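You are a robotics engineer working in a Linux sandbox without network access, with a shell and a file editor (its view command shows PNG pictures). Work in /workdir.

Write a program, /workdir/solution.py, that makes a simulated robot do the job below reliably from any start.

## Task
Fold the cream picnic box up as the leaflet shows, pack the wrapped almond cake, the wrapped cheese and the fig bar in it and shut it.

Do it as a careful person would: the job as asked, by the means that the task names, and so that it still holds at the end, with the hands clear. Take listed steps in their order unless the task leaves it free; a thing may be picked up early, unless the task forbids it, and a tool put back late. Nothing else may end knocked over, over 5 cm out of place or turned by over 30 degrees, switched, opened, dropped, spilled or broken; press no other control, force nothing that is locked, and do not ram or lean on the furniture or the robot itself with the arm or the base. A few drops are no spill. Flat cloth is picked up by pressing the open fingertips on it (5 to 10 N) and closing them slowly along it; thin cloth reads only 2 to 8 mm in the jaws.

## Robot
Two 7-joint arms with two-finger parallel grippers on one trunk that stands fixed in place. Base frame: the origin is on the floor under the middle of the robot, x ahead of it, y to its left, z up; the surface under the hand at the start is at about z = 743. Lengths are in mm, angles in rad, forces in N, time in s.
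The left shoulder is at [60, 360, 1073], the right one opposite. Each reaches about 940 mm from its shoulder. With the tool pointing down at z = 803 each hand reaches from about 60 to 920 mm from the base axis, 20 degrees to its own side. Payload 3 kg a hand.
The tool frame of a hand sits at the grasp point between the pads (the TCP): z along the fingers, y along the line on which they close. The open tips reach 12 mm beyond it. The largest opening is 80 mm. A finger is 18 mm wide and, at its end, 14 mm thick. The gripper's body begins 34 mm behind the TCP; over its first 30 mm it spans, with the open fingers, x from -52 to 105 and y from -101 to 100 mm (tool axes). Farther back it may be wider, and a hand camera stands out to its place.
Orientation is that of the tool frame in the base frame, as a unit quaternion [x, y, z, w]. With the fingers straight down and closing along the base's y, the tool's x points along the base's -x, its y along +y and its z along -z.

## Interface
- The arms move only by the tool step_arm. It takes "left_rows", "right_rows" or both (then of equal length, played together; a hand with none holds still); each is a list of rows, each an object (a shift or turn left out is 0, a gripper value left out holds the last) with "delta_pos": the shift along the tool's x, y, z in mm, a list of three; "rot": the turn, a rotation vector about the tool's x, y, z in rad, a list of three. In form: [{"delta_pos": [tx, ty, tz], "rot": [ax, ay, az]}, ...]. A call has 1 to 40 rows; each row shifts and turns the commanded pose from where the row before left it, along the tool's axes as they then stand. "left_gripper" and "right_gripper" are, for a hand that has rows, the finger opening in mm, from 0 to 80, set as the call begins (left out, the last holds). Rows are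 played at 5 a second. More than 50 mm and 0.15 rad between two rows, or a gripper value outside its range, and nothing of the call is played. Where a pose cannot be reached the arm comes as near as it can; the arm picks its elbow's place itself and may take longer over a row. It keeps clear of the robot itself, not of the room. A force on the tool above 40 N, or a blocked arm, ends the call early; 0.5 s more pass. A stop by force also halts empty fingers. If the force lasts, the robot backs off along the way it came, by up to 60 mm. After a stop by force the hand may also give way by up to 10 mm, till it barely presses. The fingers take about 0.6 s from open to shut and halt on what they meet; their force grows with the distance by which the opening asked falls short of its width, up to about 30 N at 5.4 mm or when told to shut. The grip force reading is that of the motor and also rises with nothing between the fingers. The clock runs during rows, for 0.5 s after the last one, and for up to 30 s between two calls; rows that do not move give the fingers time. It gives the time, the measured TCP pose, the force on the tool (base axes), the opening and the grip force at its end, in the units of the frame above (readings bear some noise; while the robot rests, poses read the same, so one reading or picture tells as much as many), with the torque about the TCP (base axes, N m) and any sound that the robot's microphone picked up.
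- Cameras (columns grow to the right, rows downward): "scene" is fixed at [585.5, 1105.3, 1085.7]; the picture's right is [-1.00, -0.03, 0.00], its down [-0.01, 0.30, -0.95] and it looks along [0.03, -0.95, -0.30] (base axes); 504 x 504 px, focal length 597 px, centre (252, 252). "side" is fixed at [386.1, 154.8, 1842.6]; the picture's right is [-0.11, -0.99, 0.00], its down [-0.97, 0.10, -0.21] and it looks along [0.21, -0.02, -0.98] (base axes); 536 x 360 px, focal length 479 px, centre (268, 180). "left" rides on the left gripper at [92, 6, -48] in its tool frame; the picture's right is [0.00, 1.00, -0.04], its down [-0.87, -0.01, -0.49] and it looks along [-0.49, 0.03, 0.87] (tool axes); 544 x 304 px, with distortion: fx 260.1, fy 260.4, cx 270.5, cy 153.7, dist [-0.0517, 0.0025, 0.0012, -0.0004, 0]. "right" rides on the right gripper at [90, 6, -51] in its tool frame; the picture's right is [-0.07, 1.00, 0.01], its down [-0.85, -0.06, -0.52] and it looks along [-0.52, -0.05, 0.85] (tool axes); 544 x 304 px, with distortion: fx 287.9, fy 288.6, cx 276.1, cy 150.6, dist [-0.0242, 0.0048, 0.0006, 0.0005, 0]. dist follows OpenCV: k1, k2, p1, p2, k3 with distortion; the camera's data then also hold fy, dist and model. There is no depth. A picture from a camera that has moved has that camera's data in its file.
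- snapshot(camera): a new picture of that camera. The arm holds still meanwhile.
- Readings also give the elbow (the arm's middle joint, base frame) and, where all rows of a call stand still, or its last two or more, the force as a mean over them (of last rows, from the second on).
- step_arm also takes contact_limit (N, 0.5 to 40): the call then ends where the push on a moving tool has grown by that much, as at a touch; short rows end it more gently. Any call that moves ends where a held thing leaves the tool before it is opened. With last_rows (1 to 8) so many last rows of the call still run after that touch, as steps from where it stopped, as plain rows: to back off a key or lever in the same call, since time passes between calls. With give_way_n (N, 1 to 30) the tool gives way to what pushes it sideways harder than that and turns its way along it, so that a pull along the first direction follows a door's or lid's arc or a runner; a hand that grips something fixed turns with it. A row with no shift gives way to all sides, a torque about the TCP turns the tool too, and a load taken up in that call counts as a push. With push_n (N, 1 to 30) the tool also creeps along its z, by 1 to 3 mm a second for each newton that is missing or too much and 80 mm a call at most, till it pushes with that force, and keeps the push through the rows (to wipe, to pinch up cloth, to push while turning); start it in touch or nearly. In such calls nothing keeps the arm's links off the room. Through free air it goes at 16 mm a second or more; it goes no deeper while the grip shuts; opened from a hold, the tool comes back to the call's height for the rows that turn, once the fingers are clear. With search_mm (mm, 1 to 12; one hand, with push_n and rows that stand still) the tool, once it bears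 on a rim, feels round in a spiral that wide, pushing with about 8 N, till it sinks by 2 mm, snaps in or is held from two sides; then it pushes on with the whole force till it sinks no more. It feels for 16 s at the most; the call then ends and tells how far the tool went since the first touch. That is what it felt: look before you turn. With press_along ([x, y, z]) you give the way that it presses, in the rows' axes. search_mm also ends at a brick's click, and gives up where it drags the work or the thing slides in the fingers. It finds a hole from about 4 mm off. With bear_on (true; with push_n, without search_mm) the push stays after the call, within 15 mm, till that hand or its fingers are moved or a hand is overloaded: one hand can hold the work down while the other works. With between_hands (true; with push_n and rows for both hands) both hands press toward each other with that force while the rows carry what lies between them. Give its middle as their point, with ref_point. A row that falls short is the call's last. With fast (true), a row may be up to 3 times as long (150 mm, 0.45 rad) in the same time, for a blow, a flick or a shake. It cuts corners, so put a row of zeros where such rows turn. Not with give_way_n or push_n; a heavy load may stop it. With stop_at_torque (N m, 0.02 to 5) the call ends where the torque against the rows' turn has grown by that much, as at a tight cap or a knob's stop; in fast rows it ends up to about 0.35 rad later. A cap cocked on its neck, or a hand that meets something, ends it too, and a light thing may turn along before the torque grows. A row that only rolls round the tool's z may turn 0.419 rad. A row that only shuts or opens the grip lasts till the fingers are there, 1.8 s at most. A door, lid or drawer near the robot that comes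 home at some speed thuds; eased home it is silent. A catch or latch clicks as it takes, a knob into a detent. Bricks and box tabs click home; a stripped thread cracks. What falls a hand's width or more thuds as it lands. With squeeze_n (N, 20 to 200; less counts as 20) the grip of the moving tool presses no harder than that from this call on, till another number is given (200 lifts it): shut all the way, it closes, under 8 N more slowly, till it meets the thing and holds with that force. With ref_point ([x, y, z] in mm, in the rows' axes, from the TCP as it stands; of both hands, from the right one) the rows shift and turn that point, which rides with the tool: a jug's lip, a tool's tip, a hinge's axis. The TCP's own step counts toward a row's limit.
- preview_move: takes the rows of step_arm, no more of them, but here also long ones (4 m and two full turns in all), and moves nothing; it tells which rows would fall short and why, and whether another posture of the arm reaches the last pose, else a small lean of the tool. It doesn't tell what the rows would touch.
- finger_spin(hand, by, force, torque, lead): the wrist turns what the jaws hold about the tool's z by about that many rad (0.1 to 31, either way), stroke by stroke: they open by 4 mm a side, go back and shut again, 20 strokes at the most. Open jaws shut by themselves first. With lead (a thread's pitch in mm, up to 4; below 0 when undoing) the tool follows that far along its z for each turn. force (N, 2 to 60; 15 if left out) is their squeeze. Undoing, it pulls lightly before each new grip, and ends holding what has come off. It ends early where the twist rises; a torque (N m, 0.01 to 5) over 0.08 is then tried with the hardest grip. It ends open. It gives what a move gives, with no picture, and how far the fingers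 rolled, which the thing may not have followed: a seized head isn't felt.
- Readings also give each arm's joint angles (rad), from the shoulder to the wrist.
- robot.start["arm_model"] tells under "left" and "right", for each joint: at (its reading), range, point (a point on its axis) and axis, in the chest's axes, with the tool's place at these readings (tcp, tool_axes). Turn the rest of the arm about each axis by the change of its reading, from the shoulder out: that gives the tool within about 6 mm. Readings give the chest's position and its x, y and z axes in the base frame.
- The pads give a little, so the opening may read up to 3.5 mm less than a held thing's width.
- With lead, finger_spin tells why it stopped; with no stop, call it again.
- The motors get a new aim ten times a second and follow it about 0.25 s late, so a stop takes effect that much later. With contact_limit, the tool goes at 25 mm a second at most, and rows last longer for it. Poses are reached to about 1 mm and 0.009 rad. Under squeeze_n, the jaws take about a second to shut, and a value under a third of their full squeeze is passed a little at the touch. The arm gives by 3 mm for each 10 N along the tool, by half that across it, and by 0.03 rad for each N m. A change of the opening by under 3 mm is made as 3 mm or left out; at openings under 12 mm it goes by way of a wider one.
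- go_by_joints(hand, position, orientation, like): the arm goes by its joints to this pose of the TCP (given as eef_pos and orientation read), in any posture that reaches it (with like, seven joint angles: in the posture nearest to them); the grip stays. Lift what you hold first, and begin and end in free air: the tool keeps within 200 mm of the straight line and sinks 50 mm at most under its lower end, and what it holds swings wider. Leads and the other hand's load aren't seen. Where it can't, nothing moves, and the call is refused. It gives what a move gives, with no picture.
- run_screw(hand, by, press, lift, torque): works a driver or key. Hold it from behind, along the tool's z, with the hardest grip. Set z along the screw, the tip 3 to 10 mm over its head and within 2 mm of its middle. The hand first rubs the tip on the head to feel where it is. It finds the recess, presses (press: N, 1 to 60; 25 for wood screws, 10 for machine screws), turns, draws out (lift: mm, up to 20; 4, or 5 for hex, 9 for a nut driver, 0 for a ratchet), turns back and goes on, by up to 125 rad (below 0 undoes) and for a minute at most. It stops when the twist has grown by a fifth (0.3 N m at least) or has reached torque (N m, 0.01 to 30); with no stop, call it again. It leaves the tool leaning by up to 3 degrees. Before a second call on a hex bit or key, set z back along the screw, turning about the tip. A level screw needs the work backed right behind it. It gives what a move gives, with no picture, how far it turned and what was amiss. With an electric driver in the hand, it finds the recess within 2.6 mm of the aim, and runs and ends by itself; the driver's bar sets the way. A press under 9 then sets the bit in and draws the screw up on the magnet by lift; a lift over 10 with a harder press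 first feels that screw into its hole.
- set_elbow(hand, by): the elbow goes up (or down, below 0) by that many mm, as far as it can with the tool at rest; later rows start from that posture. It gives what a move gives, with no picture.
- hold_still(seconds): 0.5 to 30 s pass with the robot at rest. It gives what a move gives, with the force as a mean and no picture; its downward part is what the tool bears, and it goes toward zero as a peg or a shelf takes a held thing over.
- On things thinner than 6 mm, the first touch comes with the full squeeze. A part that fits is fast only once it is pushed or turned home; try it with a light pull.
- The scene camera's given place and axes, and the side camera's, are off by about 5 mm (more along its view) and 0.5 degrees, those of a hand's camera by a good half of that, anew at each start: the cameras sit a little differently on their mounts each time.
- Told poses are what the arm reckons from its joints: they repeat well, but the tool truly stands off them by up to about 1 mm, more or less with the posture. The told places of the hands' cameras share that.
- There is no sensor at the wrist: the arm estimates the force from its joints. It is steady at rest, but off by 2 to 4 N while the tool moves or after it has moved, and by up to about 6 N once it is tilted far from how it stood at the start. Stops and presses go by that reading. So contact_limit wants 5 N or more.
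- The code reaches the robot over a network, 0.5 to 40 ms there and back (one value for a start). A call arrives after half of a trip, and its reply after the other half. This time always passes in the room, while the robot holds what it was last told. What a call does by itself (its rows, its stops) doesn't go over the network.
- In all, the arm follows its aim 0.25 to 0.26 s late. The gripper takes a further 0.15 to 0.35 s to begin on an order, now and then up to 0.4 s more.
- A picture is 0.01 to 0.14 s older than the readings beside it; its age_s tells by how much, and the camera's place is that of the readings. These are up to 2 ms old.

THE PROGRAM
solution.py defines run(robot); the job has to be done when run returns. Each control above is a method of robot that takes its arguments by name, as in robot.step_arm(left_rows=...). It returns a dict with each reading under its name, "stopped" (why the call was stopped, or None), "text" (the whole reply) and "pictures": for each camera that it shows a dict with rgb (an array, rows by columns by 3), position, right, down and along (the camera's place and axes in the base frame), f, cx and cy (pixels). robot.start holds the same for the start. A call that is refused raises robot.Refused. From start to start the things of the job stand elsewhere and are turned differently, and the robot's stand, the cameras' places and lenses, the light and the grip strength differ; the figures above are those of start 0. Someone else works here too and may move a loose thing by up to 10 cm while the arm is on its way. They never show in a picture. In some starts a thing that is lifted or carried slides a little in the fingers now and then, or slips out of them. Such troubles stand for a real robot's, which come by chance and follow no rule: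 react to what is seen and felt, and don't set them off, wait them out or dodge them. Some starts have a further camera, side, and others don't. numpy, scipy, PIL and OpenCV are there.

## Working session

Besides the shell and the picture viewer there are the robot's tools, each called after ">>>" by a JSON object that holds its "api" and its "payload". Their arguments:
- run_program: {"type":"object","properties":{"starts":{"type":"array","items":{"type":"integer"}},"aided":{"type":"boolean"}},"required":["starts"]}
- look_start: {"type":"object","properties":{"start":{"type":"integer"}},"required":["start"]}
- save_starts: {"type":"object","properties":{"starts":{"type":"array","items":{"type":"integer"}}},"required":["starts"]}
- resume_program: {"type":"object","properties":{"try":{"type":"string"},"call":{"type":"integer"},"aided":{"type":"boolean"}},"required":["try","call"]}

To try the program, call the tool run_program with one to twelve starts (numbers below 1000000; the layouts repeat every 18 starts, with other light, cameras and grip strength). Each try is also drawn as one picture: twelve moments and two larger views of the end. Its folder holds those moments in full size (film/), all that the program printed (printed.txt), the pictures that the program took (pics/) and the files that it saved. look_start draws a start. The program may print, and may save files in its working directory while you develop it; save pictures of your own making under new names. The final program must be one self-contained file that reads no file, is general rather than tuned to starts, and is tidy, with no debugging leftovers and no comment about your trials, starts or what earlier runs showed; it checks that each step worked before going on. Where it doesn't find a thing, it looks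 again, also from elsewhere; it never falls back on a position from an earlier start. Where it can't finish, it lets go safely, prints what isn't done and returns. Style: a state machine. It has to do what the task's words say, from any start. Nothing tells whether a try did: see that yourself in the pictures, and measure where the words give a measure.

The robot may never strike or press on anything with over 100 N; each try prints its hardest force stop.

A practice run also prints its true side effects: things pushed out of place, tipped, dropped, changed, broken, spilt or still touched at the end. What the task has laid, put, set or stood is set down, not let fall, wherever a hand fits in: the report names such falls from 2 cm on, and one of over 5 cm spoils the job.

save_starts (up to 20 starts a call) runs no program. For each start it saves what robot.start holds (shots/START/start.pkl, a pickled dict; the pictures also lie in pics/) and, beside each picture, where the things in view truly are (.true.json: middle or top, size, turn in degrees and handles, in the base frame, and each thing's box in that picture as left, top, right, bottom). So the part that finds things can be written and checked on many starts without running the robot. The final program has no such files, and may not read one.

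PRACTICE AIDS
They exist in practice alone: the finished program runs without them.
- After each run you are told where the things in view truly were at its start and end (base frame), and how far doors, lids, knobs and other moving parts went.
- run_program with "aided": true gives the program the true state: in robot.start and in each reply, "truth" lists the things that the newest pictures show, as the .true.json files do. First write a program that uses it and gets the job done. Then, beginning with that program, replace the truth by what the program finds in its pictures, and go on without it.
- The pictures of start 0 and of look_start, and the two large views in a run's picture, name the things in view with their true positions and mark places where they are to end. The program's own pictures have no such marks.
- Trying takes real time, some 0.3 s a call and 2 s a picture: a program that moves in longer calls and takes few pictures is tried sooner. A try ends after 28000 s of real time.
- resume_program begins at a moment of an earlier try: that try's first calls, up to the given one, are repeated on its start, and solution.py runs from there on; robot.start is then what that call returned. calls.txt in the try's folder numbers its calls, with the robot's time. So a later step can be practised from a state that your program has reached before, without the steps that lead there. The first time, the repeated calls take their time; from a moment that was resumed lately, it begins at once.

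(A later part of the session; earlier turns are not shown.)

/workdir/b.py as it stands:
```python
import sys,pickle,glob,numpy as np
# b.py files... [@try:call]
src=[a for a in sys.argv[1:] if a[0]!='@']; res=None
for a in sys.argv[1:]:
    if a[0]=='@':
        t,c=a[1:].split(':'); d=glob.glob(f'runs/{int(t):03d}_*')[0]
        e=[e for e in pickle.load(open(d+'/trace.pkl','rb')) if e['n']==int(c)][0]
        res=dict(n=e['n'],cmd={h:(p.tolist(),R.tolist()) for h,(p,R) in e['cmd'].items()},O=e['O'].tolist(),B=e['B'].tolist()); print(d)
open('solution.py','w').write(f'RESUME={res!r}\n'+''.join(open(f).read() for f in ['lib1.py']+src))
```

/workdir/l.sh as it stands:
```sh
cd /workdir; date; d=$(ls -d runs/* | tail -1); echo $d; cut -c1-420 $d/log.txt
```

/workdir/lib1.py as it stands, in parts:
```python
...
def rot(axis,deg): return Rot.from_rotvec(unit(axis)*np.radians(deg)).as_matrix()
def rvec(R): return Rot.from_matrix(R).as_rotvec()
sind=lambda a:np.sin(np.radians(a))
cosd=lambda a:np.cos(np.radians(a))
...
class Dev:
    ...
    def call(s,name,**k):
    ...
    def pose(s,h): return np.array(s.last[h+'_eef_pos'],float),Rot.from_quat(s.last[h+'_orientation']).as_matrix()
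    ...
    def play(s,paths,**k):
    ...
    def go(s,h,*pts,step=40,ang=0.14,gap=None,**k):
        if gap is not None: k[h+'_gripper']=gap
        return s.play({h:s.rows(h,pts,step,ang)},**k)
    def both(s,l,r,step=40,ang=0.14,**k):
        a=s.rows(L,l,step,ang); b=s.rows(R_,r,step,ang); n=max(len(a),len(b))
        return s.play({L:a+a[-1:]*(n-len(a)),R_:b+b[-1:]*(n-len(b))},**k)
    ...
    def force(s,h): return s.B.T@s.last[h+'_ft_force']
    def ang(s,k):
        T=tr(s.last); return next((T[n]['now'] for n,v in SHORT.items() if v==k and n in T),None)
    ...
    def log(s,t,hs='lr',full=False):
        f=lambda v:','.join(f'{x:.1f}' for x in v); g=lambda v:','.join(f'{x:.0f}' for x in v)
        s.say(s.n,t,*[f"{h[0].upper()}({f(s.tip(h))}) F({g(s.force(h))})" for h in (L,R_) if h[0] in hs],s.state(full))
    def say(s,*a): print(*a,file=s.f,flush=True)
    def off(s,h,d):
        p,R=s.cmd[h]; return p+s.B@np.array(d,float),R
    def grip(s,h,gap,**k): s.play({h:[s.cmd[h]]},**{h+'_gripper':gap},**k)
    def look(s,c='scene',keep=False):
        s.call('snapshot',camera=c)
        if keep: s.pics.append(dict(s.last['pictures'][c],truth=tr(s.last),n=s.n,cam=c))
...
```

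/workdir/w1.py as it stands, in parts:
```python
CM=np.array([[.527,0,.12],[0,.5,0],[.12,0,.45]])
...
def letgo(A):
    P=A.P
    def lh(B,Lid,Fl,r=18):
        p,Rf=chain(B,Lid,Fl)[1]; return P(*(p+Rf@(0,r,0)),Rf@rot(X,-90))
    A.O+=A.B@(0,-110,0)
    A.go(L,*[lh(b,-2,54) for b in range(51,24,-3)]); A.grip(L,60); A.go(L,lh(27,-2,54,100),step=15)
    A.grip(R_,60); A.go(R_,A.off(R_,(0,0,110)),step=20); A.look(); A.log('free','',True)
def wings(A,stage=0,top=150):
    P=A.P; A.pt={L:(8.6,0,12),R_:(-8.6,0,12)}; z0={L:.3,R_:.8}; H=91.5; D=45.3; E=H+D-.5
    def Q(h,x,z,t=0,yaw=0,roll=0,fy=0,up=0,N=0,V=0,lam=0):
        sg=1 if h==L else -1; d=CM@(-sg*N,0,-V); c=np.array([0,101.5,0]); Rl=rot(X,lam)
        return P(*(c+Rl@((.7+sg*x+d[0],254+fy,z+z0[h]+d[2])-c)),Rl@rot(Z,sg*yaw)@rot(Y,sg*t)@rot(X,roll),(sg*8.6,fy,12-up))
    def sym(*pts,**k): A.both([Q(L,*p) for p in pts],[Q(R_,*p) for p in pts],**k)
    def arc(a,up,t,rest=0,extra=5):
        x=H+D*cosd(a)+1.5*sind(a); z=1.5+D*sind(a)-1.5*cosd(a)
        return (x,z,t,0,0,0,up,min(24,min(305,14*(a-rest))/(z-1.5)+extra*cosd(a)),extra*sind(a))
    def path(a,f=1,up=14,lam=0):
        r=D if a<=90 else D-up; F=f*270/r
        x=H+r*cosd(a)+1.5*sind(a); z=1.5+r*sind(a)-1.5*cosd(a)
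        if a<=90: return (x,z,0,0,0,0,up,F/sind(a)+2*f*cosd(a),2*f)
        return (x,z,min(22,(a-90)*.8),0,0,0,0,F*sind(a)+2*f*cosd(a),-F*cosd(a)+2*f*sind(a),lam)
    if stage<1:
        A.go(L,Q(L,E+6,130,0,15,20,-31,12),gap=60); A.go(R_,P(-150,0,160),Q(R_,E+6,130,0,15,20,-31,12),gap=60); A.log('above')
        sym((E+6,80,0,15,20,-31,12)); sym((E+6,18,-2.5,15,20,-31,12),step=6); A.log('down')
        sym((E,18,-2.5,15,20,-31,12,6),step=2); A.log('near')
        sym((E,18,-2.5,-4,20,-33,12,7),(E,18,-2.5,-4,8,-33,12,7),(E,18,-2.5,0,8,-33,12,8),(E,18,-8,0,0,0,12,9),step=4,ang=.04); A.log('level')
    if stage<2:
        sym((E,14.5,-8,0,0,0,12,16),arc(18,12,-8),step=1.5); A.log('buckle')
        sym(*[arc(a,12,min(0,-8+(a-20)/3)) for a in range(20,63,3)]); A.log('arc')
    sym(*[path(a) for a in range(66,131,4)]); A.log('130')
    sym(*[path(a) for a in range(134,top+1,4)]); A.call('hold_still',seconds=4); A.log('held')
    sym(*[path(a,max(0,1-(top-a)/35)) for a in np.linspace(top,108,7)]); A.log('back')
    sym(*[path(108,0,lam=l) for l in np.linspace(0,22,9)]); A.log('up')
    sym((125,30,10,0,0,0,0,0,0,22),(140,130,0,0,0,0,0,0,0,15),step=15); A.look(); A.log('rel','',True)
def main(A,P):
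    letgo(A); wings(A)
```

>>> {"api": "resume_program", "payload": {"try": "040_start12", "call": 123, "aided": true}}

```text
start 12: the program ran to its end; ended at 324 s after 21 calls; force stops 0; side effects: none; picture: runs/041_start12/film.png
truly, at the start (base frame, mm): cream picnic box middle [651.0, 251.0, 745.0], turned 10.0 degrees; wrapped almond cake middle [603.0, -173.0, 765.0], turned -34.0 degrees; cream picnic box inside top [651.0, 253.0, 747.0], turned 10.0 degrees; wrapped cheese middle [654.0, -97.0, 763.0], turned -88.0 degrees; fig bar middle [735.0, -69.0, 764.0], turned 129.0 degrees; cream picnic box left side middle [531.0, 231.0, 745.0], turned to 0.0 degrees (shut 90.0, open 0.0); picnic serving board middle [671.0, -119.0, 749.0], turned 133.0 degrees; cream picnic box left back ear middle [510.0, 356.0, 745.0], turned to 0.0 degrees (shut 90.0, open 0.0); cream picnic box back wall middle [630.0, 377.0, 745.0], turned to -0.0 degrees (shut 90.0, open 0.0); cream picnic box left front ear middle [552.0, 105.0, 745.0], turned to -0.0 degrees (shut 90.0, open 0.0); cream picnic box front wall middle [672.0, 126.0, 745.0], turned to -0.0 degrees (shut 90.0, open 0.0); cream picnic box left lid wing middle [498.0, 482.0, 745.0], turned to 0.0 degrees (shut 90.0, open 0.0); cream picnic box right side middle [772.0, 272.0, 745.0], turned to 0.0 degrees (shut 90.0, open 0.0); cream picnic box lid middle [610.0, 497.0, 745.0], turned to 0.0 degrees (shut 90.0, open 0.0); cream picnic box right back ear middle [750.0, 397.0, 745.0], turned to 0.0 degrees (shut 90.0, open 0.0); cream picnic box wall top middle [677.0, 97.0, 745.0], turned to -0.0 degrees (shut 90.0, open 0.0)
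truly, at the end (base frame, mm): cream picnic box middle [592.0, 127.0, 745.0], turned 5.0 degrees; wrapped almond cake middle [603.0, -173.0, 765.0], turned -34.0 degrees; cream picnic box inside top [592.0, 129.0, 747.0], turned 5.0 degrees; wrapped cheese middle [654.0, -97.0, 763.0], turned -88.0 degrees; fig bar middle [735.0, -69.0, 764.0], turned 129.0 degrees; cream picnic box right lid wing middle [669.0, 374.0, 810.0], turned to 74.1 degrees (shut 90.0, open 0.0); cream picnic box lid middle [572.0, 368.0, 791.0], turned to -3.5 degrees (shut 90.0, open 0.0); cream picnic box left lid wing middle [460.0, 362.0, 793.0], turned to 3.1 degrees (shut 90.0, open 0.0); cream picnic box lid flap middle [564.0, 467.0, 839.0], turned to 54.2 degrees (shut 90.0, open 0.0); cream picnic box right back ear middle [653.0, 229.0, 771.0], turned to 93.9 degrees (shut 90.0, open 0.0); cream picnic box back wall middle [582.0, 252.0, 754.0], turned to 20.3 degrees (shut 90.0, open 0.0); cream picnic box left back ear middle [516.0, 218.0, 771.0], turned to 91.6 degrees (shut 90.0, open 0.0); cream picnic box right side middle [689.0, 135.0, 771.0], turned to 88.8 degrees (shut 90.0, open 0.0); cream picnic box left side middle [496.0, 119.0, 771.0], turned to 88.8 degrees (shut 90.0, open 0.0); picnic box leaflet middle [951.0, 262.0, 876.0], turned -90.0 degrees; cream picnic box wall top middle [601.0, 29.0, 797.0], turned to 80.6 degrees (shut 90.0, open 0.0)
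truly, parts that move: cream picnic box left side turns from 90 (shut) to 0 (open) degrees: 0 at the start, 0 to 88.8 on the way, 88.8 at the end; cream picnic box left back ear turns from 90 (shut) to 0 (open) degrees: 0 at the start, 0 to 159.4 on the way, 91.6 at the end; cream picnic box back wall turns from 90 (shut) to 0 (open) degrees: -0 at the start, -3.2 to 90.5 on the way, 20.3 at the end; cream picnic box left front ear turns from 90 (shut) to 0 (open) degrees: -0 at the start, -0 to -0 on the way, -0 at the end; cream picnic box front wall turns from 90 (shut) to 0 (open) degrees: -0 at the start, -0 to 90.1 on the way, 89.5 at the end; cream picnic box left lid wing turns from 90 (shut) to 0 (open) degrees: 0 at the start, 0 to 7.9 on the way, 3.1 at the end; cream picnic box right side turns from 90 (shut) to 0 (open) degrees: 0 at the start, 0 to 88.8 on the way, 88.8 at the end; cream picnic box lid turns from 90 (shut) to 0 (open) degrees: 0 at the start, -5.6 to 14 on the way, -3.5 at the end
```

```bash
cd /workdir; sh l.sh
```

```text
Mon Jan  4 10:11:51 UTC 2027
runs/041_start12
129 free L=89 R=89 LB=92 RB=94 F=90 T=81 I=98 Lid=-2 Fl=54 box=[539,131,745]/5/0
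131 above L(134.2,255.6,131.1) F(-1,-1,-1) R(-132.3,254.9,131.4) F(0,-1,-1) B=27
133 down L(134.2,256.2,18.7) F(-2,-4,-2) R(-132.7,255.5,18.4) F(0,-0,2) B=26 box=[539,135,773]/5/16
134 near L(126.3,256.2,18.6) F(3,-2,-0) R(-126.1,256.2,18.3) F(-7,0,-0) box=[539,135,774]/5/16
135 level L(136.0,254.7,8.2) F(6,-0,2) R(-136.7,253.8,8.6) F(-8,1,-2) B=25 Lid=-6 LW=1 RW=1 box=[540,134,781]/5/17
136 buckle L(133.1,254.8,4.6) F(25,0,3) R(-139.1,253.8,4.0) F(-25,0,-0) Lid=-4 LW=8 RW=7 box=[537,135,777]/5/18
137 arc L(110.0,254.2,28.7) F(3,-1,3) R(-114.4,251.7,31.1) F(-5,1,-2) Lid=0 LW=7 RW=99 box=[564,139,804]/5/27
138 130 L(69.2,254.9,24.5) F(-0,-1,-1) R(-73.8,250.6,28.4) F(0,-0,1) B=21 Lid=-4 LW=3 RW=76 box=[592,130,769]/5/14
140 held L(63.4,254.5,15.8) F(-1,-0,-1) R(-66.9,251.1,20.1) F(-1,-1,-1) box=[592,131,773]/5/16
141 back L(83.0,254.4,33.2) F(-0,-0,-1) R(-86.1,250.4,36.5) F(1,-1,0) B=20 RW=74 box=[592,129,764]/5/11
142 up L(83.5,231.3,88.2) F(-0,-3,-2) R(-87.3,224.6,89.7) F(1,1,-0) box=[592,127,745]/5/0
144 rel L=89 R=89 LB=92 RB=94 T=81 B=20 Lid=-4 LW=3 RW=74 Fl=54 box=[592,127,745]/5/0
```

```bash
cd /workdir && python3 - <<'EOF'
s=open('w1.py').read()
s=s.replace("D=45.3","D=43.7")
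s=s.replace("""        sym((E,14.5,-8,0,0,0,12,16),arc(18,12,-8),step=1.5); A.log('buckle')
        sym(*[arc(a,12,min(0,-8+(a-20)/3)) for a in range(20,63,3)]); A.log('arc')""",
"""        b=arc(18,12,-9)[:7]
        sym((E,14,-9,0,0,0,12,16),b+(22,),step=1.5); A.log('buckle')
        for N in (22,24,26,28): sym(b+(N,),b+(N,)); A.log(f'N{N}')
        for b in (32,47,62):
            sym(*[arc(a,12,min(0,-9+(a-20)/3)) for a in range(b-12,b+1,3)]); A.log(f'arc{b}')
        if abs(A.ang('LW')-A.ang('RW'))>25: return""")
s=s.replace("letgo(A); wings(A)","wings(A,1)")
open('w1.py','w').write(s)
EOF
python3 b.py w1.py @41:135
```

```text
runs/041_start12
```

>>> {"api": "resume_program", "payload": {"try": "041_start12", "call": 135, "aided": true}}

```text
start 12: the program ran to its end; ended at 312 s after 8 calls; force stops 0; side effects: wj box right dust is still touched; wj box left dust is still touched; picture: runs/042_start12/film.png
truly, at the start (base frame, mm): cream picnic box middle [651.0, 251.0, 745.0], turned 10.0 degrees; wrapped almond cake middle [603.0, -173.0, 765.0], turned -34.0 degrees; cream picnic box inside top [651.0, 253.0, 747.0], turned 10.0 degrees; wrapped cheese middle [654.0, -97.0, 763.0], turned -88.0 degrees; fig bar middle [735.0, -69.0, 764.0], turned 129.0 degrees; cream picnic box left side middle [531.0, 231.0, 745.0], turned to 0.0 degrees (shut 90.0, open 0.0); picnic serving board middle [671.0, -119.0, 749.0], turned 133.0 degrees; cream picnic box left back ear middle [510.0, 356.0, 745.0], turned to 0.0 degrees (shut 90.0, open 0.0); cream picnic box back wall middle [630.0, 377.0, 745.0], turned to -0.0 degrees (shut 90.0, open 0.0); cream picnic box left front ear middle [552.0, 105.0, 745.0], turned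 to -0.0 degrees (shut 90.0, open 0.0); cream picnic box front wall middle [672.0, 126.0, 745.0], turned to -0.0 degrees (shut 90.0, open 0.0); cream picnic box left lid wing middle [498.0, 482.0, 745.0], turned to 0.0 degrees (shut 90.0, open 0.0); cream picnic box right side middle [772.0, 272.0, 745.0], turned to 0.0 degrees (shut 90.0, open 0.0); cream picnic box lid middle [610.0, 497.0, 745.0], turned to 0.0 degrees (shut 90.0, open 0.0); cream picnic box right back ear middle [750.0, 397.0, 745.0], turned to 0.0 degrees (shut 90.0, open 0.0); cream picnic box wall top middle [677.0, 97.0, 745.0], turned to -0.0 degrees (shut 90.0, open 0.0)
truly, at the end (base frame, mm): cream picnic box middle [558.0, 137.0, 801.0], turned 6.0 degrees; wrapped almond cake middle [603.0, -173.0, 765.0], turned -34.0 degrees; cream picnic box inside top [558.0, 139.0, 802.0], turned 6.0 degrees; wrapped cheese middle [654.0, -97.0, 763.0], turned -88.0 degrees; fig bar middle [735.0, -69.0, 764.0], turned 129.0 degrees; cream picnic box right lid wing middle [622.0, 389.0, 765.0], turned to 87.0 degrees (shut 90.0, open 0.0); cream picnic box left lid wing middle [418.0, 369.0, 782.0], turned to 11.3 degrees (shut 90.0, open 0.0); cream picnic box lid middle [528.0, 376.0, 760.0], turned to -0.2 degrees (shut 90.0, open 0.0); cream picnic box lid flap middle [520.0, 485.0, 777.0], turned to 54.2 degrees (shut 90.0, open 0.0); cream picnic box right back ear middle [613.0, 242.0, 775.0], turned to 94.1 degrees (shut 90.0, open 0.0); cream picnic box left back ear middle [479.0, 230.0, 797.0], turned to 91.9 degrees (shut 90.0, open 0.0); cream picnic box back wall middle [540.0, 255.0, 761.0], turned to 23.6 degrees (shut 90.0, open 0.0); cream picnic box right side middle [656.0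, 157.0, 808.0], turned to 88.8 degrees (shut 90.0, open 0.0); picnic box leaflet middle [951.0, 262.0, 876.0], turned -90.0 degrees; cream picnic box wall top middle [579.0, 69.0, 886.0], turned to 80.6 degrees (shut 90.0, open 0.0); cream picnic box inner wall middle [576.0, 63.0, 863.0], turned to 98.5 degrees (shut 90.0, open 0.0)
truly, parts that move: cream picnic box left side turns from 90 (shut) to 0 (open) degrees: 0 at the start, 0 to 88.8 on the way, 88.8 at the end; cream picnic box left back ear turns from 90 (shut) to 0 (open) degrees: 0 at the start, 0 to 92.4 on the way, 91.9 at the end; cream picnic box back wall turns from 90 (shut) to 0 (open) degrees: -0 at the start, -0 to 27.1 on the way, 23.6 at the end; cream picnic box left front ear turns from 90 (shut) to 0 (open) degrees: -0 at the start, -0 to -0 on the way, -0 at the end; cream picnic box front wall turns from 90 (shut) to 0 (open) degrees: -0 at the start, -0 to 89.7 on the way, 89.5 at the end; cream picnic box left lid wing turns from 90 (shut) to 0 (open) degrees: 0 at the start, 0 to 17.4 on the way, 11.3 at the end; cream picnic box right side turns from 90 (shut) to 0 (open) degrees: 0 at the start, 0 to 88.8 on the way, 88.8 at the end; cream picnic box lid turns from 90 (shut) to 0 (open) degrees: 0 at the start, -5.6 to 2.6 on the way, -0.2 at the end
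```

```bash
cd /workdir; sh l.sh
```

```text
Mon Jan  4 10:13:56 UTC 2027
runs/042_start12
136 buckle L(133.0,255.0,5.7) F(22,-1,2) R(-139.5,252.9,4.8) F(-24,0,-1) L=89 R=89 LB=92 RB=94 I=98 B=25 Lid=-4 LW=8 RW=8 Fl=54 box=[538,134,776]/5/18
137 N22 L(133.0,255.1,5.6) F(22,-1,2) R(-139.5,253.0,4.8) F(-24,0,-1) box=[538,135,776]/5/18
138 N24 L(132.9,255.1,5.6) F(25,-1,1) R(-139.6,252.5,5.6) F(-24,1,-1) Lid=-3 LW=10 RW=9 box=[538,135,777]/6/19
139 N26 L(131.8,255.2,5.1) F(24,-1,2) R(-139.9,252.7,5.8) F(-26,-1,-2) Lid=-1 LW=13 RW=11 box=[537,136,781]/5/21
140 N28 L(131.3,255.3,4.9) F(25,-0,2) R(-140.0,252.5,5.5) F(-26,-1,-1) box=[537,136,781]/6/21
141 arc32 L(129.1,254.8,14.3) F(23,1,2) R(-139.8,252.0,13.0) F(-24,1,-1) B=24 Lid=-5 RW=13 box=[536,133,778]/6/16
142 arc47 L(121.1,253.9,23.7) F(12,-2,7) R(-131.2,250.5,24.0) F(-16,2,-1) T=81 B=23 Lid=2 LW=17 RW=53 box=[546,137,794]/6/24
143 arc62 L(111.1,253.8,30.8) F(6,-1,10) R(-121.0,250.2,31.0) F(-11,3,-2) B=24 Lid=0 LW=11 RW=87 box=[558,137,801]/6/25
```

```bash
cd /workdir && python3 - <<'EOF'
s=open('w1.py').read()
a=s.index("        b=arc(18,12,-9)"); b=s.index("        if abs(A.ang('LW')")
s=s[:a]+"""        b=arc(16,12,-9)[:7]
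        sym((E,13,-9,0,0,0,12,16),b+(22,),step=1.5); A.log('buckle')
        F=(A.force(L)[0]-A.force(R_)[0])/2
        for h in C: C[h][0,0]=abs((A.cmd[h][0]-A.pose(h)[0])@A.B[:,0])/F
        A.say([C[h][0,0] for h in C],[A.B.T@(A.cmd[h][0]-A.pose(h)[0]) for h in C],[A.B.T@np.degrees(rvec(A.pose(h)[1]@A.cmd[h][1].T)) for h in C])
        sym(b+(26,),b+(29,),b+(29,)); A.log('N29')
        for b in (24,32):
            sym(*[arc(a,12,min(0,-9+(a-18)/3)) for a in np.arange(b-7,b+.1,1)]); A.log(f'arc{b}')
        for b in (47,62):
            sym(*[arc(a,12,min(0,-9+(a-18)/3)) for a in range(b-12,b+1,3)]); A.log(f'arc{b}')
"""+s[b:]
s=s.replace("min(24,min(305,14*(a-rest))/(z-1.5)+extra*cosd(a))","min(29,330/(z-1.5)+extra*cosd(a))")
s=s.replace("d=CM@","d=C[h]@").replace("E=H+D-.5","E=H+D-.5; C={L:CM.copy(),R_:CM.copy()}")
open('w1.py','w').write(s)
EOF
python3 b.py w1.py @41:135
```

```text
runs/041_start12
```

>>> {"api": "resume_program", "payload": {"try": "041_start12", "call": 135, "aided": true}}

```text
start 12: the program ran to its end; ended at 307 s after 5 calls; force stops 0; side effects: wj box right dust is still touched; wj box left dust is still touched; picture: runs/043_start12/film.png
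truly, at the start (base frame, mm): cream picnic box middle [651.0, 251.0, 745.0], turned 10.0 degrees; wrapped almond cake middle [603.0, -173.0, 765.0], turned -34.0 degrees; cream picnic box inside top [651.0, 253.0, 747.0], turned 10.0 degrees; wrapped cheese middle [654.0, -97.0, 763.0], turned -88.0 degrees; fig bar middle [735.0, -69.0, 764.0], turned 129.0 degrees; cream picnic box left side middle [531.0, 231.0, 745.0], turned to 0.0 degrees (shut 90.0, open 0.0); picnic serving board middle [671.0, -119.0, 749.0], turned 133.0 degrees; cream picnic box left back ear middle [510.0, 356.0, 745.0], turned to 0.0 degrees (shut 90.0, open 0.0); cream picnic box back wall middle [630.0, 377.0, 745.0], turned to -0.0 degrees (shut 90.0, open 0.0); cream picnic box left front ear middle [552.0, 105.0, 745.0], turned to -0.0 degrees (shut 90.0, open 0.0); cream picnic box front wall middle [672.0, 126.0, 745.0], turned to -0.0 degrees (shut 90.0, open 0.0); cream picnic box left lid wing middle [498.0, 482.0, 745.0], turned to 0.0 degrees (shut 90.0, open 0.0); cream picnic box right side middle [772.0, 272.0, 745.0], turned to 0.0 degrees (shut 90.0, open 0.0); cream picnic box lid middle [610.0, 497.0, 745.0], turned to 0.0 degrees (shut 90.0, open 0.0); cream picnic box right back ear middle [750.0, 397.0, 745.0], turned to 0.0 degrees (shut 90.0, open 0.0); cream picnic box wall top middle [677.0, 97.0, 745.0], turned to -0.0 degrees (shut 90.0, open 0.0)
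truly, at the end (base frame, mm): cream picnic box middle [532.0, 137.0, 788.0], turned 6.0 degrees; wrapped almond cake middle [603.0, -173.0, 765.0], turned -34.0 degrees; cream picnic box inside top [532.0, 139.0, 789.0], turned 6.0 degrees; wrapped cheese middle [654.0, -97.0, 763.0], turned -88.0 degrees; fig bar middle [735.0, -69.0, 764.0], turned 129.0 degrees; cream picnic box left lid wing middle [402.0, 368.0, 759.0], turned to 41.9 degrees (shut 90.0, open 0.0); cream picnic box right lid wing middle [617.0, 389.0, 757.0], turned to 34.5 degrees (shut 90.0, open 0.0); cream picnic box lid middle [509.0, 375.0, 745.0], turned to 0.0 degrees (shut 90.0, open 0.0); cream picnic box left back ear middle [455.0, 229.0, 771.0], turned to 91.9 degrees (shut 90.0, open 0.0); cream picnic box right back ear middle [591.0, 241.0, 771.0], turned to 94.1 degrees (shut 90.0, open 0.0); cream picnic box lid flap middle [499.0, 484.0, 762.0], turned to 54.2 degrees (shut 90.0, open 0.0); cream picnic box back wall middle [521.0, 254.0, 745.0], turned to 25.2 degrees (shut 90.0, open 0.0); cream picnic box left side middle [435.0, 138.0, 812.0], turned to 88.8 degrees (shut 90.0, open 0.0); cream picnic box right side middle [628.0, 157.0, 812.0], turned to 88.8 degrees (shut 90.0, open 0.0); picnic box leaflet middle [951.0, 262.0, 876.0], turned -90.0 degrees; cream picnic box inner wall middle [540.0, 63.0, 853.0], turned to 98.5 degrees (shut 90.0, open 0.0)
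truly, parts that move: cream picnic box left side turns from 90 (shut) to 0 (open) degrees: 0 at the start, 0 to 88.8 on the way, 88.8 at the end; cream picnic box left back ear turns from 90 (shut) to 0 (open) degrees: 0 at the start, 0 to 92 on the way, 91.9 at the end; cream picnic box back wall turns from 90 (shut) to 0 (open) degrees: -0 at the start, -0 to 25.2 on the way, 25.2 at the end; cream picnic box left front ear turns from 90 (shut) to 0 (open) degrees: -0 at the start, -0 to -0 on the way, -0 at the end; cream picnic box front wall turns from 90 (shut) to 0 (open) degrees: -0 at the start, -0 to -0 on the way, -0 at the end; cream picnic box left lid wing turns from 90 (shut) to 0 (open) degrees: 0 at the start, 0 to 41.9 on the way, 41.9 at the end; cream picnic box right side turns from 90 (shut) to 0 (open) degrees: 0 at the start, 0 to 88.8 on the way, 88.8 at the end; cream picnic box lid turns from 90 (shut) to 0 (open) degrees: 0 at the start, -5.6 to 2.7 on the way, 0 at the end
```

```bash
cd /workdir; sh l.sh
```

```text
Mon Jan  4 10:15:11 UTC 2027
runs/043_start12
136 buckle L(133.7,254.7,3.7) F(21,1,3) R(-139.2,253.6,4.2) F(-24,-0,0) L=89 R=89 LB=92 RB=94 I=98 B=25 Lid=-4 LW=6 RW=5 Fl=54 box=[537,135,776]/5/18
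[np.float64(0.386460006019674), np.float64(0.7162874715247759)] [array([-8.6, -0.6, -5.9]), array([16. ,  1. , -0.3])] [array([ 0.2, -0.8, -0.2]), array([ 2.4, -1.3,  0.2])]
  TEXT 137 right hand out of reach, approached as far as the arm can: row 1 (row 1: the arm is stretched; short by 7.0 mm and 0.0 rad)
137 N29 L(134.2,255.0,3.3) F(19,1,2) R(-138.7,253.3,5.5) F(-22,0,-1) Lid=-3 LW=7 RW=6 box=[538,135,778]/5/18
  TEXT 138 right hand out of reach, approached as far as the arm can: row 1 (row 1: the arm is stretched; short by 25.0 mm and 0.052 rad)
138 arc24 L(129.5,254.5,0.1) F(31,2,6) R(-141.6,253.2,3.3) F(-28,-2,0) Lid=3 LW=15 RW=9 box=[533,139,788]/5/25
  TEXT 139 right hand out of reach, approached as far as the arm can: row 1 (row 1: the arm is stretched; short by 26.0 mm and 0.052 rad)
139 arc32 L(125.9,254.4,4.2) F(34,1,4) R(-142.9,253.0,5.6) F(-33,-1,2) Lid=2 LW=18 RW=15 box=[531,138,788]/5/25
  TEXT 140 right hand out of reach, approached as far as the arm can: row 1 (row 1: the arm is stretched; short by 24.0 mm and 0.07 rad)
140 quit L(119.4,253.6,12.3) F(23,1,11) R(-134.9,251.2,15.5) F(-27,-4,13) Lid=0 LW=42 RW=35 box=[532,137,788]/6/25
```

```bash
cd /workdir
cat > g3.py <<'EOF'
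CM=np.array([[.527,0,.12],[0,.5,0],[.12,0,.45]])
def chain(B,Lid=0,Fl=0):
    p=np.array([0,101.5,1.5]); R=rot(X,B); p1=p+R@(0,50.9,0); R1=rot(X,B+Lid); p2=p1+R1@(0,193.1,0)
    return (p1,R1),(p2,rot(X,B+Lid+Fl))
def back(A,home=(575,150),hy=32):
    P=A.P; A.pt={L:TIP,R_:TIP}; W=rot(Z,180)
    O0=A.O.copy(); w0=np.degrees(rvec(A.B)[2])
    def frame(u): A.O[:2]=O0[:2]+u*(home-O0[:2]); A.B=rot(Z,w0+u*(hy-w0))
    def box(u): Rb=rot(X,20*u); return np.array([0,-100,50*u**.5])-Rb@(0,-100,0),Rb
    def rh(u): o,Rb=box(u); return P(*(o+Rb@(0,-98.2,20)),Rb@W)
    def lh(B,Lid,Fl,r=18,u=0):
        o,Rb=box(u); p,Rf=chain(B,Lid,Fl)[1]; return P(*(o+Rb@(p+Rf@(0,r,0))),Rb@Rf@rot(X,-90))
    path=[]
    for u in np.linspace(0,1,15)[1:]**2: frame(u); path.append(rh(u))
    A.go(L,P(0,330,260,rot(X,-45)),lh(-2.7,-2,0,110,1),gap=80)
    A.go(R_,*path); A.log('lifted','r')
    A.go(L,lh(-2.7,-2,0,18,1),step=15); A.grip(L,0); A.log(f"flap {A.last['left_finger_gap']}")
    U=np.linspace(0,1,15)[1:]; U=1-(1-U)**2
    A.play({L:[lh(15*u,10*u,0,18+u,1-u) for u in U],R_:[rh(1-u) for u in U]})
    A.go(L,*[lh(b,15,-5,19) for b in range(18,87,4)]); A.call('hold_still',seconds=3); A.log('held')
    A.go(L,*[lh(b,10,0) for b in range(85,44,-5)],*[lh(45,10,f) for f in range(5,106,5)]); A.log('Fl105'); A.call('hold_still',seconds=3)
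    A.go(L,*[lh(45,10,f) for f in range(100,54,-5)],*[lh(b,-2,54) for b in range(51,24,-3)]); A.grip(L,60); A.go(L,lh(27,-2,54,100),step=15)
    A.grip(R_,60); A.go(R_,A.off(R_,(0,0,110)),step=20); A.look(); A.log('free','',True)
def wings(A,stage=0,top=150):
    P=A.P; A.pt={L:(8.6,0,12),R_:(-8.6,0,12)}; z0={L:.3,R_:.8}; H=91.5; D=43.7; E=H+D-.5; C={L:CM.copy(),R_:CM.copy()}
    def Q(h,x,z,t=0,yaw=0,roll=0,fy=0,up=0,N=0,V=0,lam=0):
        sg=1 if h==L else -1; d=C[h]@(-sg*N,0,-V); c=np.array([0,101.5,0]); Rl=rot(X,lam)
        return P(*(c+Rl@((.7+sg*x+d[0],254+fy,z+z0[h]+d[2])-c)),Rl@rot(Z,sg*yaw)@rot(Y,sg*t)@rot(X,roll),(sg*8.6,fy,12-up))
    def sym(*pts,**k): A.both([Q(L,*p) for p in pts],[Q(R_,*p) for p in pts],**k)
    def arc(a,up,t,extra=5):
        x=H+D*cosd(a)+1.5*sind(a); z=1.5+D*sind(a)-1.5*cosd(a)
        return (x,z,t,0,0,0,up,min(29,330/(z-1.5)+extra*cosd(a)),extra*sind(a))
    def path(a,f=1,up=14,lam=0):
        r=D if a<=90 else D-up; F=f*270/r
        x=H+r*cosd(a)+1.5*sind(a); z=1.5+r*sind(a)-1.5*cosd(a)
        if a<=90: return (x,z,0,0,0,0,up,F/sind(a)+2*f*cosd(a),2*f)
        return (x,z,min(22,(a-90)*.8),0,0,0,0,F*sind(a)+2*f*cosd(a),-F*cosd(a)+2*f*sind(a),lam)
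    if stage<1:
        A.go(L,Q(L,E+6,130,0,15,20,-31,12),gap=60); A.go(R_,P(-150,0,160,rot(Z,90)),Q(R_,E+6,130,0,15,20,-31,12),gap=60)
        sym((E+6,80,0,15,20,-31,12)); sym((E+6,18,-2.5,15,20,-31,12),step=6); A.log('down')
        sym((E,18,-2.5,15,20,-31,12,6),step=2)
        sym((E,18,-2.5,-4,20,-33,12,7),(E,18,-2.5,-4,7,-33,12,7),(E,18,-2.5,0,7,-33,12,8),(E,18,-8,0,0,0,12,9),step=4,ang=.04); A.log('level')
    if stage<2:
        b=arc(16,12,-9)[:7]
        sym((E,13,-9,0,0,0,12,16),b+(22,),step=1.5); A.log('buckle')
        F=(A.force(L)[0]-A.force(R_)[0])/2
        A.say([100*A.B.T@(A.cmd[h][0]-A.pose(h)[0])/F for h in C],[A.B.T@np.degrees(rvec(A.pose(h)[1]@A.cmd[h][1].T)) for h in C])
        sym(b+(26,),b+(29,),b+(29,)); A.log('N29')
        for b in (24,32):
            sym(*[arc(a,12,min(0,-9+(a-18)/3)) for a in np.arange(b-7,b+.1,1)]); A.log(f'arc{b}')
        for b in (47,62):
            sym(*[arc(a,12,min(0,-9+(a-18)/3)) for a in range(b-12,b+1,3)]); A.log(f'arc{b}')
        if abs(A.ang('LW')-A.ang('RW'))>25: return
    sym(*[path(a) for a in range(66,131,4)]); A.log('130')
    sym(*[path(a) for a in range(134,top+1,4)]); A.call('hold_still',seconds=4); A.log('held')
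    sym(*[path(a,max(0,1-(top-a)/35)) for a in np.linspace(top,108,7)]); A.log('back')
    sym(*[path(108,0,lam=l) for l in np.linspace(0,22,9)]); A.log('up')
    sym((125,30,10,0,0,0,0,0,0,22),(140,130,0,0,0,0,0,0,0,15),step=15); A.look(); A.log('rel','',True)
def main(A,P):
    back(A); wings(A)
EOF
python3 b.py g3.py @40:107
```

```text
runs/040_start12
```

>>> {"api": "resume_program", "payload": {"try": "040_start12", "call": 107, "aided": true}}

```text
start 12: the program ran to its end; ended at 300 s after 23 calls; force stops 1, the hardest at 42 N; side effects: wj box right dust is still touched; wj box left dust is still touched; picture: runs/044_start12/film.png
truly, at the start (base frame, mm): cream picnic box middle [651.0, 251.0, 745.0], turned 10.0 degrees; wrapped almond cake middle [603.0, -173.0, 765.0], turned -34.0 degrees; cream picnic box inside top [651.0, 253.0, 747.0], turned 10.0 degrees; wrapped cheese middle [654.0, -97.0, 763.0], turned -88.0 degrees; fig bar middle [735.0, -69.0, 764.0], turned 129.0 degrees; cream picnic box left side middle [531.0, 231.0, 745.0], turned to 0.0 degrees (shut 90.0, open 0.0); picnic serving board middle [671.0, -119.0, 749.0], turned 133.0 degrees; cream picnic box left back ear middle [510.0, 356.0, 745.0], turned to 0.0 degrees (shut 90.0, open 0.0); cream picnic box back wall middle [630.0, 377.0, 745.0], turned to -0.0 degrees (shut 90.0, open 0.0); cream picnic box left front ear middle [552.0, 105.0, 745.0], turned to -0.0 degrees (shut 90.0, open 0.0); cream picnic box front wall middle [672.0, 126.0, 745.0], turned to -0.0 degrees (shut 90.0, open 0.0); cream picnic box left lid wing middle [498.0, 482.0, 745.0], turned to 0.0 degrees (shut 90.0, open 0.0); cream picnic box right side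 middle [772.0, 272.0, 745.0], turned to 0.0 degrees (shut 90.0, open 0.0); cream picnic box lid middle [610.0, 497.0, 745.0], turned to 0.0 degrees (shut 90.0, open 0.0); cream picnic box right back ear middle [750.0, 397.0, 745.0], turned to 0.0 degrees (shut 90.0, open 0.0); cream picnic box wall top middle [677.0, 97.0, 745.0], turned to -0.0 degrees (shut 90.0, open 0.0)
truly, at the end (base frame, mm): cream picnic box middle [572.0, 155.0, 780.0], turned 32.0 degrees; wrapped almond cake middle [603.0, -173.0, 765.0], turned -34.0 degrees; cream picnic box inside top [571.0, 157.0, 781.0], turned 32.0 degrees; wrapped cheese middle [654.0, -97.0, 763.0], turned -88.0 degrees; fig bar middle [735.0, -69.0, 764.0], turned 129.0 degrees; cream picnic box left lid wing middle [347.0, 305.0, 748.0], turned to -0.9 degrees (shut 90.0, open 0.0); cream picnic box right lid wing middle [537.0, 424.0, 749.0], turned to -0.5 degrees (shut 90.0, open 0.0); cream picnic box lid middle [444.0, 362.0, 749.0], turned to -2.8 degrees (shut 90.0, open 0.0); cream picnic box left back ear middle [461.0, 204.0, 771.0], turned to 91.6 degrees (shut 90.0, open 0.0); cream picnic box right back ear middle [578.0, 276.0, 772.0], turned to 93.7 degrees (shut 90.0, open 0.0); cream picnic box lid flap middle [387.0, 454.0, 767.0], turned to 54.2 degrees (shut 90.0, open 0.0); cream picnic box back wall middle [508.0, 258.0, 747.0], turned to 23.2 degrees (shut 90.0, open 0.0); cream picnic box left side middle [485.0, 112.0, 804.0], turned to 88.8 degrees (shut 90.0, open 0.0); cream picnic box right side middle [650.0, 214.0, 804.0], turned to 88.8 degrees (shut 90.0, open 0.0); cream picnic box inner wall middle [614.0, 88.0, 838.0], turned to 98.5 degrees (shut 90.0, open 0.0); cream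 picnic box wall top middle [612.0, 92.0, 862.0], turned to 80.6 degrees (shut 90.0, open 0.0)
truly, parts that move: cream picnic box left side turns from 90 (shut) to 0 (open) degrees: 0 at the start, 0 to 88.8 on the way, 88.8 at the end; cream picnic box left back ear turns from 90 (shut) to 0 (open) degrees: 0 at the start, 0 to 159.4 on the way, 91.6 at the end; cream picnic box back wall turns from 90 (shut) to 0 (open) degrees: -0 at the start, -2.9 to 90.2 on the way, 23.2 at the end; cream picnic box left front ear turns from 90 (shut) to 0 (open) degrees: -0 at the start, -0 to -0 on the way, -0 at the end; cream picnic box front wall turns from 90 (shut) to 0 (open) degrees: -0 at the start, -0 to 90.1 on the way, 89.5 at the end; cream picnic box left lid wing turns from 90 (shut) to 0 (open) degrees: 0 at the start, -3.7 to 0.3 on the way, -0.9 at the end; cream picnic box right side turns from 90 (shut) to 0 (open) degrees: 0 at the start, 0 to 88.8 on the way, 88.8 at the end; cream picnic box lid turns from 90 (shut) to 0 (open) degrees: 0 at the start, -5.8 to 11.3 on the way, -2.8 at the end
```

```bash
cd /workdir; sh l.sh
```

```text
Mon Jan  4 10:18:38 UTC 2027
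runs/044_start12
109 lifted R(-0.0,-104.7,69.3) F(-2,-1,-2) L=89 R=89 LB=92 RB=94 F=90 T=81 I=99 B=-3 Lid=-2 box=[579,146,829]/32/20
111 flap 2.9 L(0.0,341.3,192.0) F(3,3,6) R(0.8,-104.9,69.2) F(0,0,-1) Fl=-1 box=[579,146,828]/32/20
114 held L(-0.2,67.1,261.6) F(-3,-0,0) R(0.9,-97.6,20.8) F(0,-1,2) B=90 Lid=10 Fl=-4 box=[575,152,746]/32/0
115 Fl105 L(0.1,232.3,203.3) F(-3,-5,-7) R(0.4,-97.3,20.2) F(1,-0,1) Lid=4 Fl=106 box=[575,152,745]/32/0
122 free L=89 R=89 RB=94 F=90 T=81 I=98 Lid=-2 Fl=54 box=[574,151,745]/32/0
126 down L(132.3,256.0,19.3) F(-2,-1,-1) R(-131.4,256.5,18.5) F(-1,-0,1) B=26 box=[572,155,773]/32/16
128 level L(136.9,256.9,8.3) F(11,-0,0) R(-135.2,255.4,6.0) F(-14,-1,-1) B=25 Lid=-6 LW=-1 box=[568,162,822]/32/28
129 buckle L(137.0,258.5,2.7) F(31,1,2) R(-134.8,257.7,0.7) F(-32,-4,4) LW=-4 RW=-3 box=[568,162,813]/32/26
[array([-37.9, -14.1, -15.5]), array([ 35. , -12. ,   9.2])] [array([ 0.8, -0.7,  1.2]), array([ 0.,  1., -1.])]
  STOP stopped in row 3 (right hand): the force on the tool passed its limit at 42 N (the reading
130 quit L(137.2,259.1,2.9) F(-0,0,-0) R(-135.6,258.3,0.9) F(-4,-0,0) B=23 Lid=-3 LW=-1 RW=0 box=[572,155,780]/32/20
```

```bash
cd /workdir && python3 - <<'EOF'
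s=open('g3.py').read()
a=s.index("        sym((E,18,-2.5,15,20,-31,12,6),step=2)"); b=s.index("    if stage<2:")
s=s[:a]+"""    if stage<2:
        sym((E,18,-2.5,15,20,-31,12,5),step=2); A.log('near')
        sym((E,18,-2.5,0,20,-31,12,5),(E,14,-2.5,-10,20,-43,12,5),step=4,ang=.06); A.log('out')
        sym((E,14,-2.5,-10,6,-43,12,5),ang=.04); A.log('roll')
        sym((E,14,-2.5,0,6,-43,12,6),ang=.04); A.log('in')
        sym((E,16,-8,0,2,0,12,9),step=4,ang=.04); A.log('level')
"""+s[b:]
s=s.replace("back(A); wings(A)","wings(A,1)")
open('g3.py','w').write(s)
EOF
python3 b.py g3.py @44:126
```

```text
runs/044_start12
```

>>> {"api": "resume_program", "payload": {"try": "044_start12", "call": 126, "aided": true}}

```text
start 12: the program ran to its end; ended at 303 s after 8 calls; force stops 1, the hardest at 40 N; side effects: wj box right dust is still touched; wj box left dust is still touched; picture: runs/045_start12/film.png
truly, at the start (base frame, mm): cream picnic box middle [651.0, 251.0, 745.0], turned 10.0 degrees; wrapped almond cake middle [603.0, -173.0, 765.0], turned -34.0 degrees; cream picnic box inside top [651.0, 253.0, 747.0], turned 10.0 degrees; wrapped cheese middle [654.0, -97.0, 763.0], turned -88.0 degrees; fig bar middle [735.0, -69.0, 764.0], turned 129.0 degrees; cream picnic box left side middle [531.0, 231.0, 745.0], turned to 0.0 degrees (shut 90.0, open 0.0); picnic serving board middle [671.0, -119.0, 749.0], turned 133.0 degrees; cream picnic box left back ear middle [510.0, 356.0, 745.0], turned to 0.0 degrees (shut 90.0, open 0.0); cream picnic box back wall middle [630.0, 377.0, 745.0], turned to -0.0 degrees (shut 90.0, open 0.0); cream picnic box left front ear middle [552.0, 105.0, 745.0], turned to -0.0 degrees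 (shut 90.0, open 0.0); cream picnic box front wall middle [672.0, 126.0, 745.0], turned to -0.0 degrees (shut 90.0, open 0.0); cream picnic box left lid wing middle [498.0, 482.0, 745.0], turned to 0.0 degrees (shut 90.0, open 0.0); cream picnic box right side middle [772.0, 272.0, 745.0], turned to 0.0 degrees (shut 90.0, open 0.0); cream picnic box lid middle [610.0, 497.0, 745.0], turned to 0.0 degrees (shut 90.0, open 0.0); cream picnic box right back ear middle [750.0, 397.0, 745.0], turned to 0.0 degrees (shut 90.0, open 0.0); cream picnic box wall top middle [677.0, 97.0, 745.0], turned to -0.0 degrees (shut 90.0, open 0.0)
truly, at the end (base frame, mm): cream picnic box middle [569.0, 157.0, 777.0], turned 32.0 degrees; wrapped almond cake middle [603.0, -173.0, 765.0], turned -34.0 degrees; cream picnic box inside top [568.0, 159.0, 778.0], turned 32.0 degrees; wrapped cheese middle [654.0, -97.0, 763.0], turned -88.0 degrees; fig bar middle [735.0, -69.0, 764.0], turned 129.0 degrees; cream picnic box left lid wing middle [344.0, 309.0, 755.0], turned to 8.6 degrees (shut 90.0, open 0.0); cream picnic box right lid wing middle [534.0, 427.0, 758.0], turned to 9.7 degrees (shut 90.0, open 0.0); cream picnic box lid middle [441.0, 365.0, 753.0], turned to -4.6 degrees (shut 90.0, open 0.0); cream picnic box left back ear middle [458.0, 207.0, 771.0], turned to 91.9 degrees (shut 90.0, open 0.0); cream picnic box right back ear middle [575.0, 278.0, 773.0], turned to 94.0 degrees (shut 90.0, open 0.0); cream picnic box lid flap middle [384.0, 457.0, 773.0], turned to 54.2 degrees (shut 90.0, open 0.0); cream picnic box back wall middle [505.0, 261.0, 748.0], turned to 23.8 degrees (shut 90.0, open 0.0); cream picnic box left side middle [483.0, 113.0, 801.0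], turned to 88.8 degrees (shut 90.0, open 0.0); cream picnic box right side middle [648.0, 215.0, 802.0], turned to 88.8 degrees (shut 90.0, open 0.0); cream picnic box inner wall middle [612.0, 88.0, 832.0], turned to 98.5 degrees (shut 90.0, open 0.0); cream picnic box wall top middle [610.0, 91.0, 857.0], turned to 80.6 degrees (shut 90.0, open 0.0)
truly, parts that move: cream picnic box left side turns from 90 (shut) to 0 (open) degrees: 0 at the start, 0 to 88.8 on the way, 88.8 at the end; cream picnic box left back ear turns from 90 (shut) to 0 (open) degrees: 0 at the start, 0 to 92.5 on the way, 91.9 at the end; cream picnic box back wall turns from 90 (shut) to 0 (open) degrees: -0 at the start, -2.9 to 90.2 on the way, 23.8 at the end; cream picnic box left front ear turns from 90 (shut) to 0 (open) degrees: -0 at the start, -0 to -0 on the way, -0 at the end; cream picnic box front wall turns from 90 (shut) to 0 (open) degrees: -0 at the start, -0 to 90.1 on the way, 89.5 at the end; cream picnic box left lid wing turns from 90 (shut) to 0 (open) degrees: 0 at the start, -0.2 to 20 on the way, 8.6 at the end; cream picnic box right side turns from 90 (shut) to 0 (open) degrees: 0 at the start, 0 to 88.8 on the way, 88.8 at the end; cream picnic box lid turns from 90 (shut) to 0 (open) degrees: 0 at the start, -5.6 to 11.3 on the way, -4.6 at the end
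```

```bash
cd /workdir; sh l.sh
```

```text
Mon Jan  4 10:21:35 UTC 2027
runs/045_start12
127 near L(126.8,256.8,19.0) F(5,-3,-2) R(-125.4,256.9,17.6) F(-9,-1,-0) L=89 R=89 LB=92 RB=94 T=81 I=98 B=26 Lid=-2 Fl=54 box=[572,155,773]/32/16
128 out L(141.5,256.8,18.9) F(4,-1,-2) R(-140.8,256.2,18.1) F(-6,-0,-1) B=25 Lid=-4 box=[573,154,771]/32/15
129 roll L(142.5,256.8,8.1) F(4,-0,-0) R(-141.1,255.6,6.7) F(-6,-1,-0) B=24 Lid=-5 box=[573,154,769]/32/14
130 in L(135.6,258.1,8.4) F(9,2,1) R(-135.1,257.0,6.1) F(-12,-2,-2) Lid=-4 box=[572,155,771]/32/15
131 level L(136.9,257.3,5.9) F(13,1,1) R(-136.8,256.6,3.6) F(-16,-1,-2) Lid=-6 LW=3 RW=3 box=[571,155,778]/32/16
132 buckle L(134.7,258.0,2.8) F(26,3,4) R(-134.1,257.7,0.8) F(-29,-3,4) B=25 Lid=0 LW=19 RW=21 box=[568,161,788]/32/25
[array([-34.8, -14.4, -18. ]), array([ 37.7, -13.6,  10.1])] [array([ 0. , -0.6, -0.2]), array([-0.2,  0.8,  0. ])]
133 N29 L(134.2,257.9,3.7) F(37,3,8) R(-133.9,257.7,1.1) F(-38,-4,5) LW=20 RW=22
  STOP stopped in row 3 (right hand): the force on the tool passed its limit at 40 N (the reading
134 quit L(136.6,258.4,4.4) F(6,1,1) R(-136.7,258.2,1.1) F(-8,-2,2) B=24 Lid=-5 LW=9 RW=10 box=[569,157,777]/32/18
```

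```bash
cd /workdir && python3 - <<'EOF'
s=open('g3.py').read()
s=s.replace("C={L:CM.copy(),R_:CM.copy()}","CW=np.array([[.38,0,.12],[0,.5,0],[.14,0,.45]]); C={L:CW,R_:CW}")
s=s.replace("""    if stage<2:
        b=arc""","""    if stage<3:
        b=arc""")
a=s.index("        F=(A.force(L)"); b=s.index("        sym(b+(26,)")
s=s[:a]+s[b:]
s=s.replace("sym(b+(26,),b+(29,),b+(29,)); A.log('N29')","sym(b+(25,),b+(27,),b+(27,)); A.log('N27')").replace("min(29,330","min(27,310")
s=s.replace("wings(A,1)","wings(A,2)")
open('g3.py','w').write(s)
EOF
python3 b.py g3.py @45:131
```

```text
runs/045_start12
```

>>> {"api": "resume_program", "payload": {"try": "045_start12", "call": 131, "aided": true}}

```text
start 12: the program ran to its end; ended at 326 s after 13 calls; force stops 0; side effects: none; picture: runs/046_start12/film.png
truly, at the start (base frame, mm): cream picnic box middle [651.0, 251.0, 745.0], turned 10.0 degrees; wrapped almond cake middle [603.0, -173.0, 765.0], turned -34.0 degrees; cream picnic box inside top [651.0, 253.0, 747.0], turned 10.0 degrees; wrapped cheese middle [654.0, -97.0, 763.0], turned -88.0 degrees; fig bar middle [735.0, -69.0, 764.0], turned 129.0 degrees; cream picnic box left side middle [531.0, 231.0, 745.0], turned to 0.0 degrees (shut 90.0, open 0.0); picnic serving board middle [671.0, -119.0, 749.0], turned 133.0 degrees; cream picnic box left back ear middle [510.0, 356.0, 745.0], turned to 0.0 degrees (shut 90.0, open 0.0); cream picnic box back wall middle [630.0, 377.0, 745.0], turned to -0.0 degrees (shut 90.0, open 0.0); cream picnic box left front ear middle [552.0, 105.0, 745.0], turned to -0.0 degrees (shut 90.0, open 0.0); cream picnic box front wall middle [672.0, 126.0, 745.0], turned to -0.0 degrees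 (shut 90.0, open 0.0); cream picnic box left lid wing middle [498.0, 482.0, 745.0], turned to 0.0 degrees (shut 90.0, open 0.0); cream picnic box right side middle [772.0, 272.0, 745.0], turned to 0.0 degrees (shut 90.0, open 0.0); cream picnic box lid middle [610.0, 497.0, 745.0], turned to 0.0 degrees (shut 90.0, open 0.0); cream picnic box right back ear middle [750.0, 397.0, 745.0], turned to 0.0 degrees (shut 90.0, open 0.0); cream picnic box wall top middle [677.0, 97.0, 745.0], turned to -0.0 degrees (shut 90.0, open 0.0)
truly, at the end (base frame, mm): cream picnic box middle [577.0, 150.0, 745.0], turned 32.0 degrees; wrapped almond cake middle [603.0, -173.0, 765.0], turned -34.0 degrees; cream picnic box inside top [576.0, 151.0, 747.0], turned 32.0 degrees; wrapped cheese middle [654.0, -97.0, 763.0], turned -88.0 degrees; fig bar middle [735.0, -69.0, 764.0], turned 129.0 degrees; cream picnic box left lid wing middle [376.0, 294.0, 828.0], turned to 89.0 degrees (shut 90.0, open 0.0); cream picnic box right lid wing middle [532.0, 393.0, 828.0], turned to 88.6 degrees (shut 90.0, open 0.0); cream picnic box lid middle [451.0, 348.0, 808.0], turned to -1.8 degrees (shut 90.0, open 0.0); cream picnic box lid flap middle [402.0, 426.0, 869.0], turned to 54.2 degrees (shut 90.0, open 0.0); cream picnic box left back ear middle [467.0, 195.0, 771.0], turned to 91.9 degrees (shut 90.0, open 0.0); cream picnic box right back ear middle [584.0, 268.0, 771.0], turned to 94.0 degrees (shut 90.0, open 0.0); cream picnic box back wall middle [511.0, 255.0, 757.0], turned to 26.4 degrees (shut 90.0, open 0.0); cream picnic box left side middle [495.0, 98.0, 771.0], turned to 88.8 degrees (shut 90.0, open 0.0); cream picnic box right side middle [659.0, 202.0, 771.0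], turned to 88.8 degrees (shut 90.0, open 0.0); cream picnic box right front ear middle [687.0, 103.0, 771.0], turned to 89.6 degrees (shut 90.0, open 0.0); cream picnic box wall top middle [630.0, 66.0, 797.0], turned to 80.6 degrees (shut 90.0, open 0.0)
truly, parts that move: cream picnic box left side turns from 90 (shut) to 0 (open) degrees: 0 at the start, 0 to 88.8 on the way, 88.8 at the end; cream picnic box left back ear turns from 90 (shut) to 0 (open) degrees: 0 at the start, 0 to 92.2 on the way, 91.9 at the end; cream picnic box back wall turns from 90 (shut) to 0 (open) degrees: -0 at the start, -0 to 26.4 on the way, 26.4 at the end; cream picnic box left front ear turns from 90 (shut) to 0 (open) degrees: -0 at the start, -0 to -0 on the way, -0 at the end; cream picnic box front wall turns from 90 (shut) to 0 (open) degrees: -0 at the start, -0 to -0 on the way, -0 at the end; cream picnic box left lid wing turns from 90 (shut) to 0 (open) degrees: 0 at the start, -0.2 to 153.6 on the way, 89 at the end; cream picnic box right side turns from 90 (shut) to 0 (open) degrees: 0 at the start, 0 to 88.8 on the way, 88.8 at the end; cream picnic box lid turns from 90 (shut) to 0 (open) degrees: 0 at the start, -5.6 to 0 on the way, -1.8 at the end
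```

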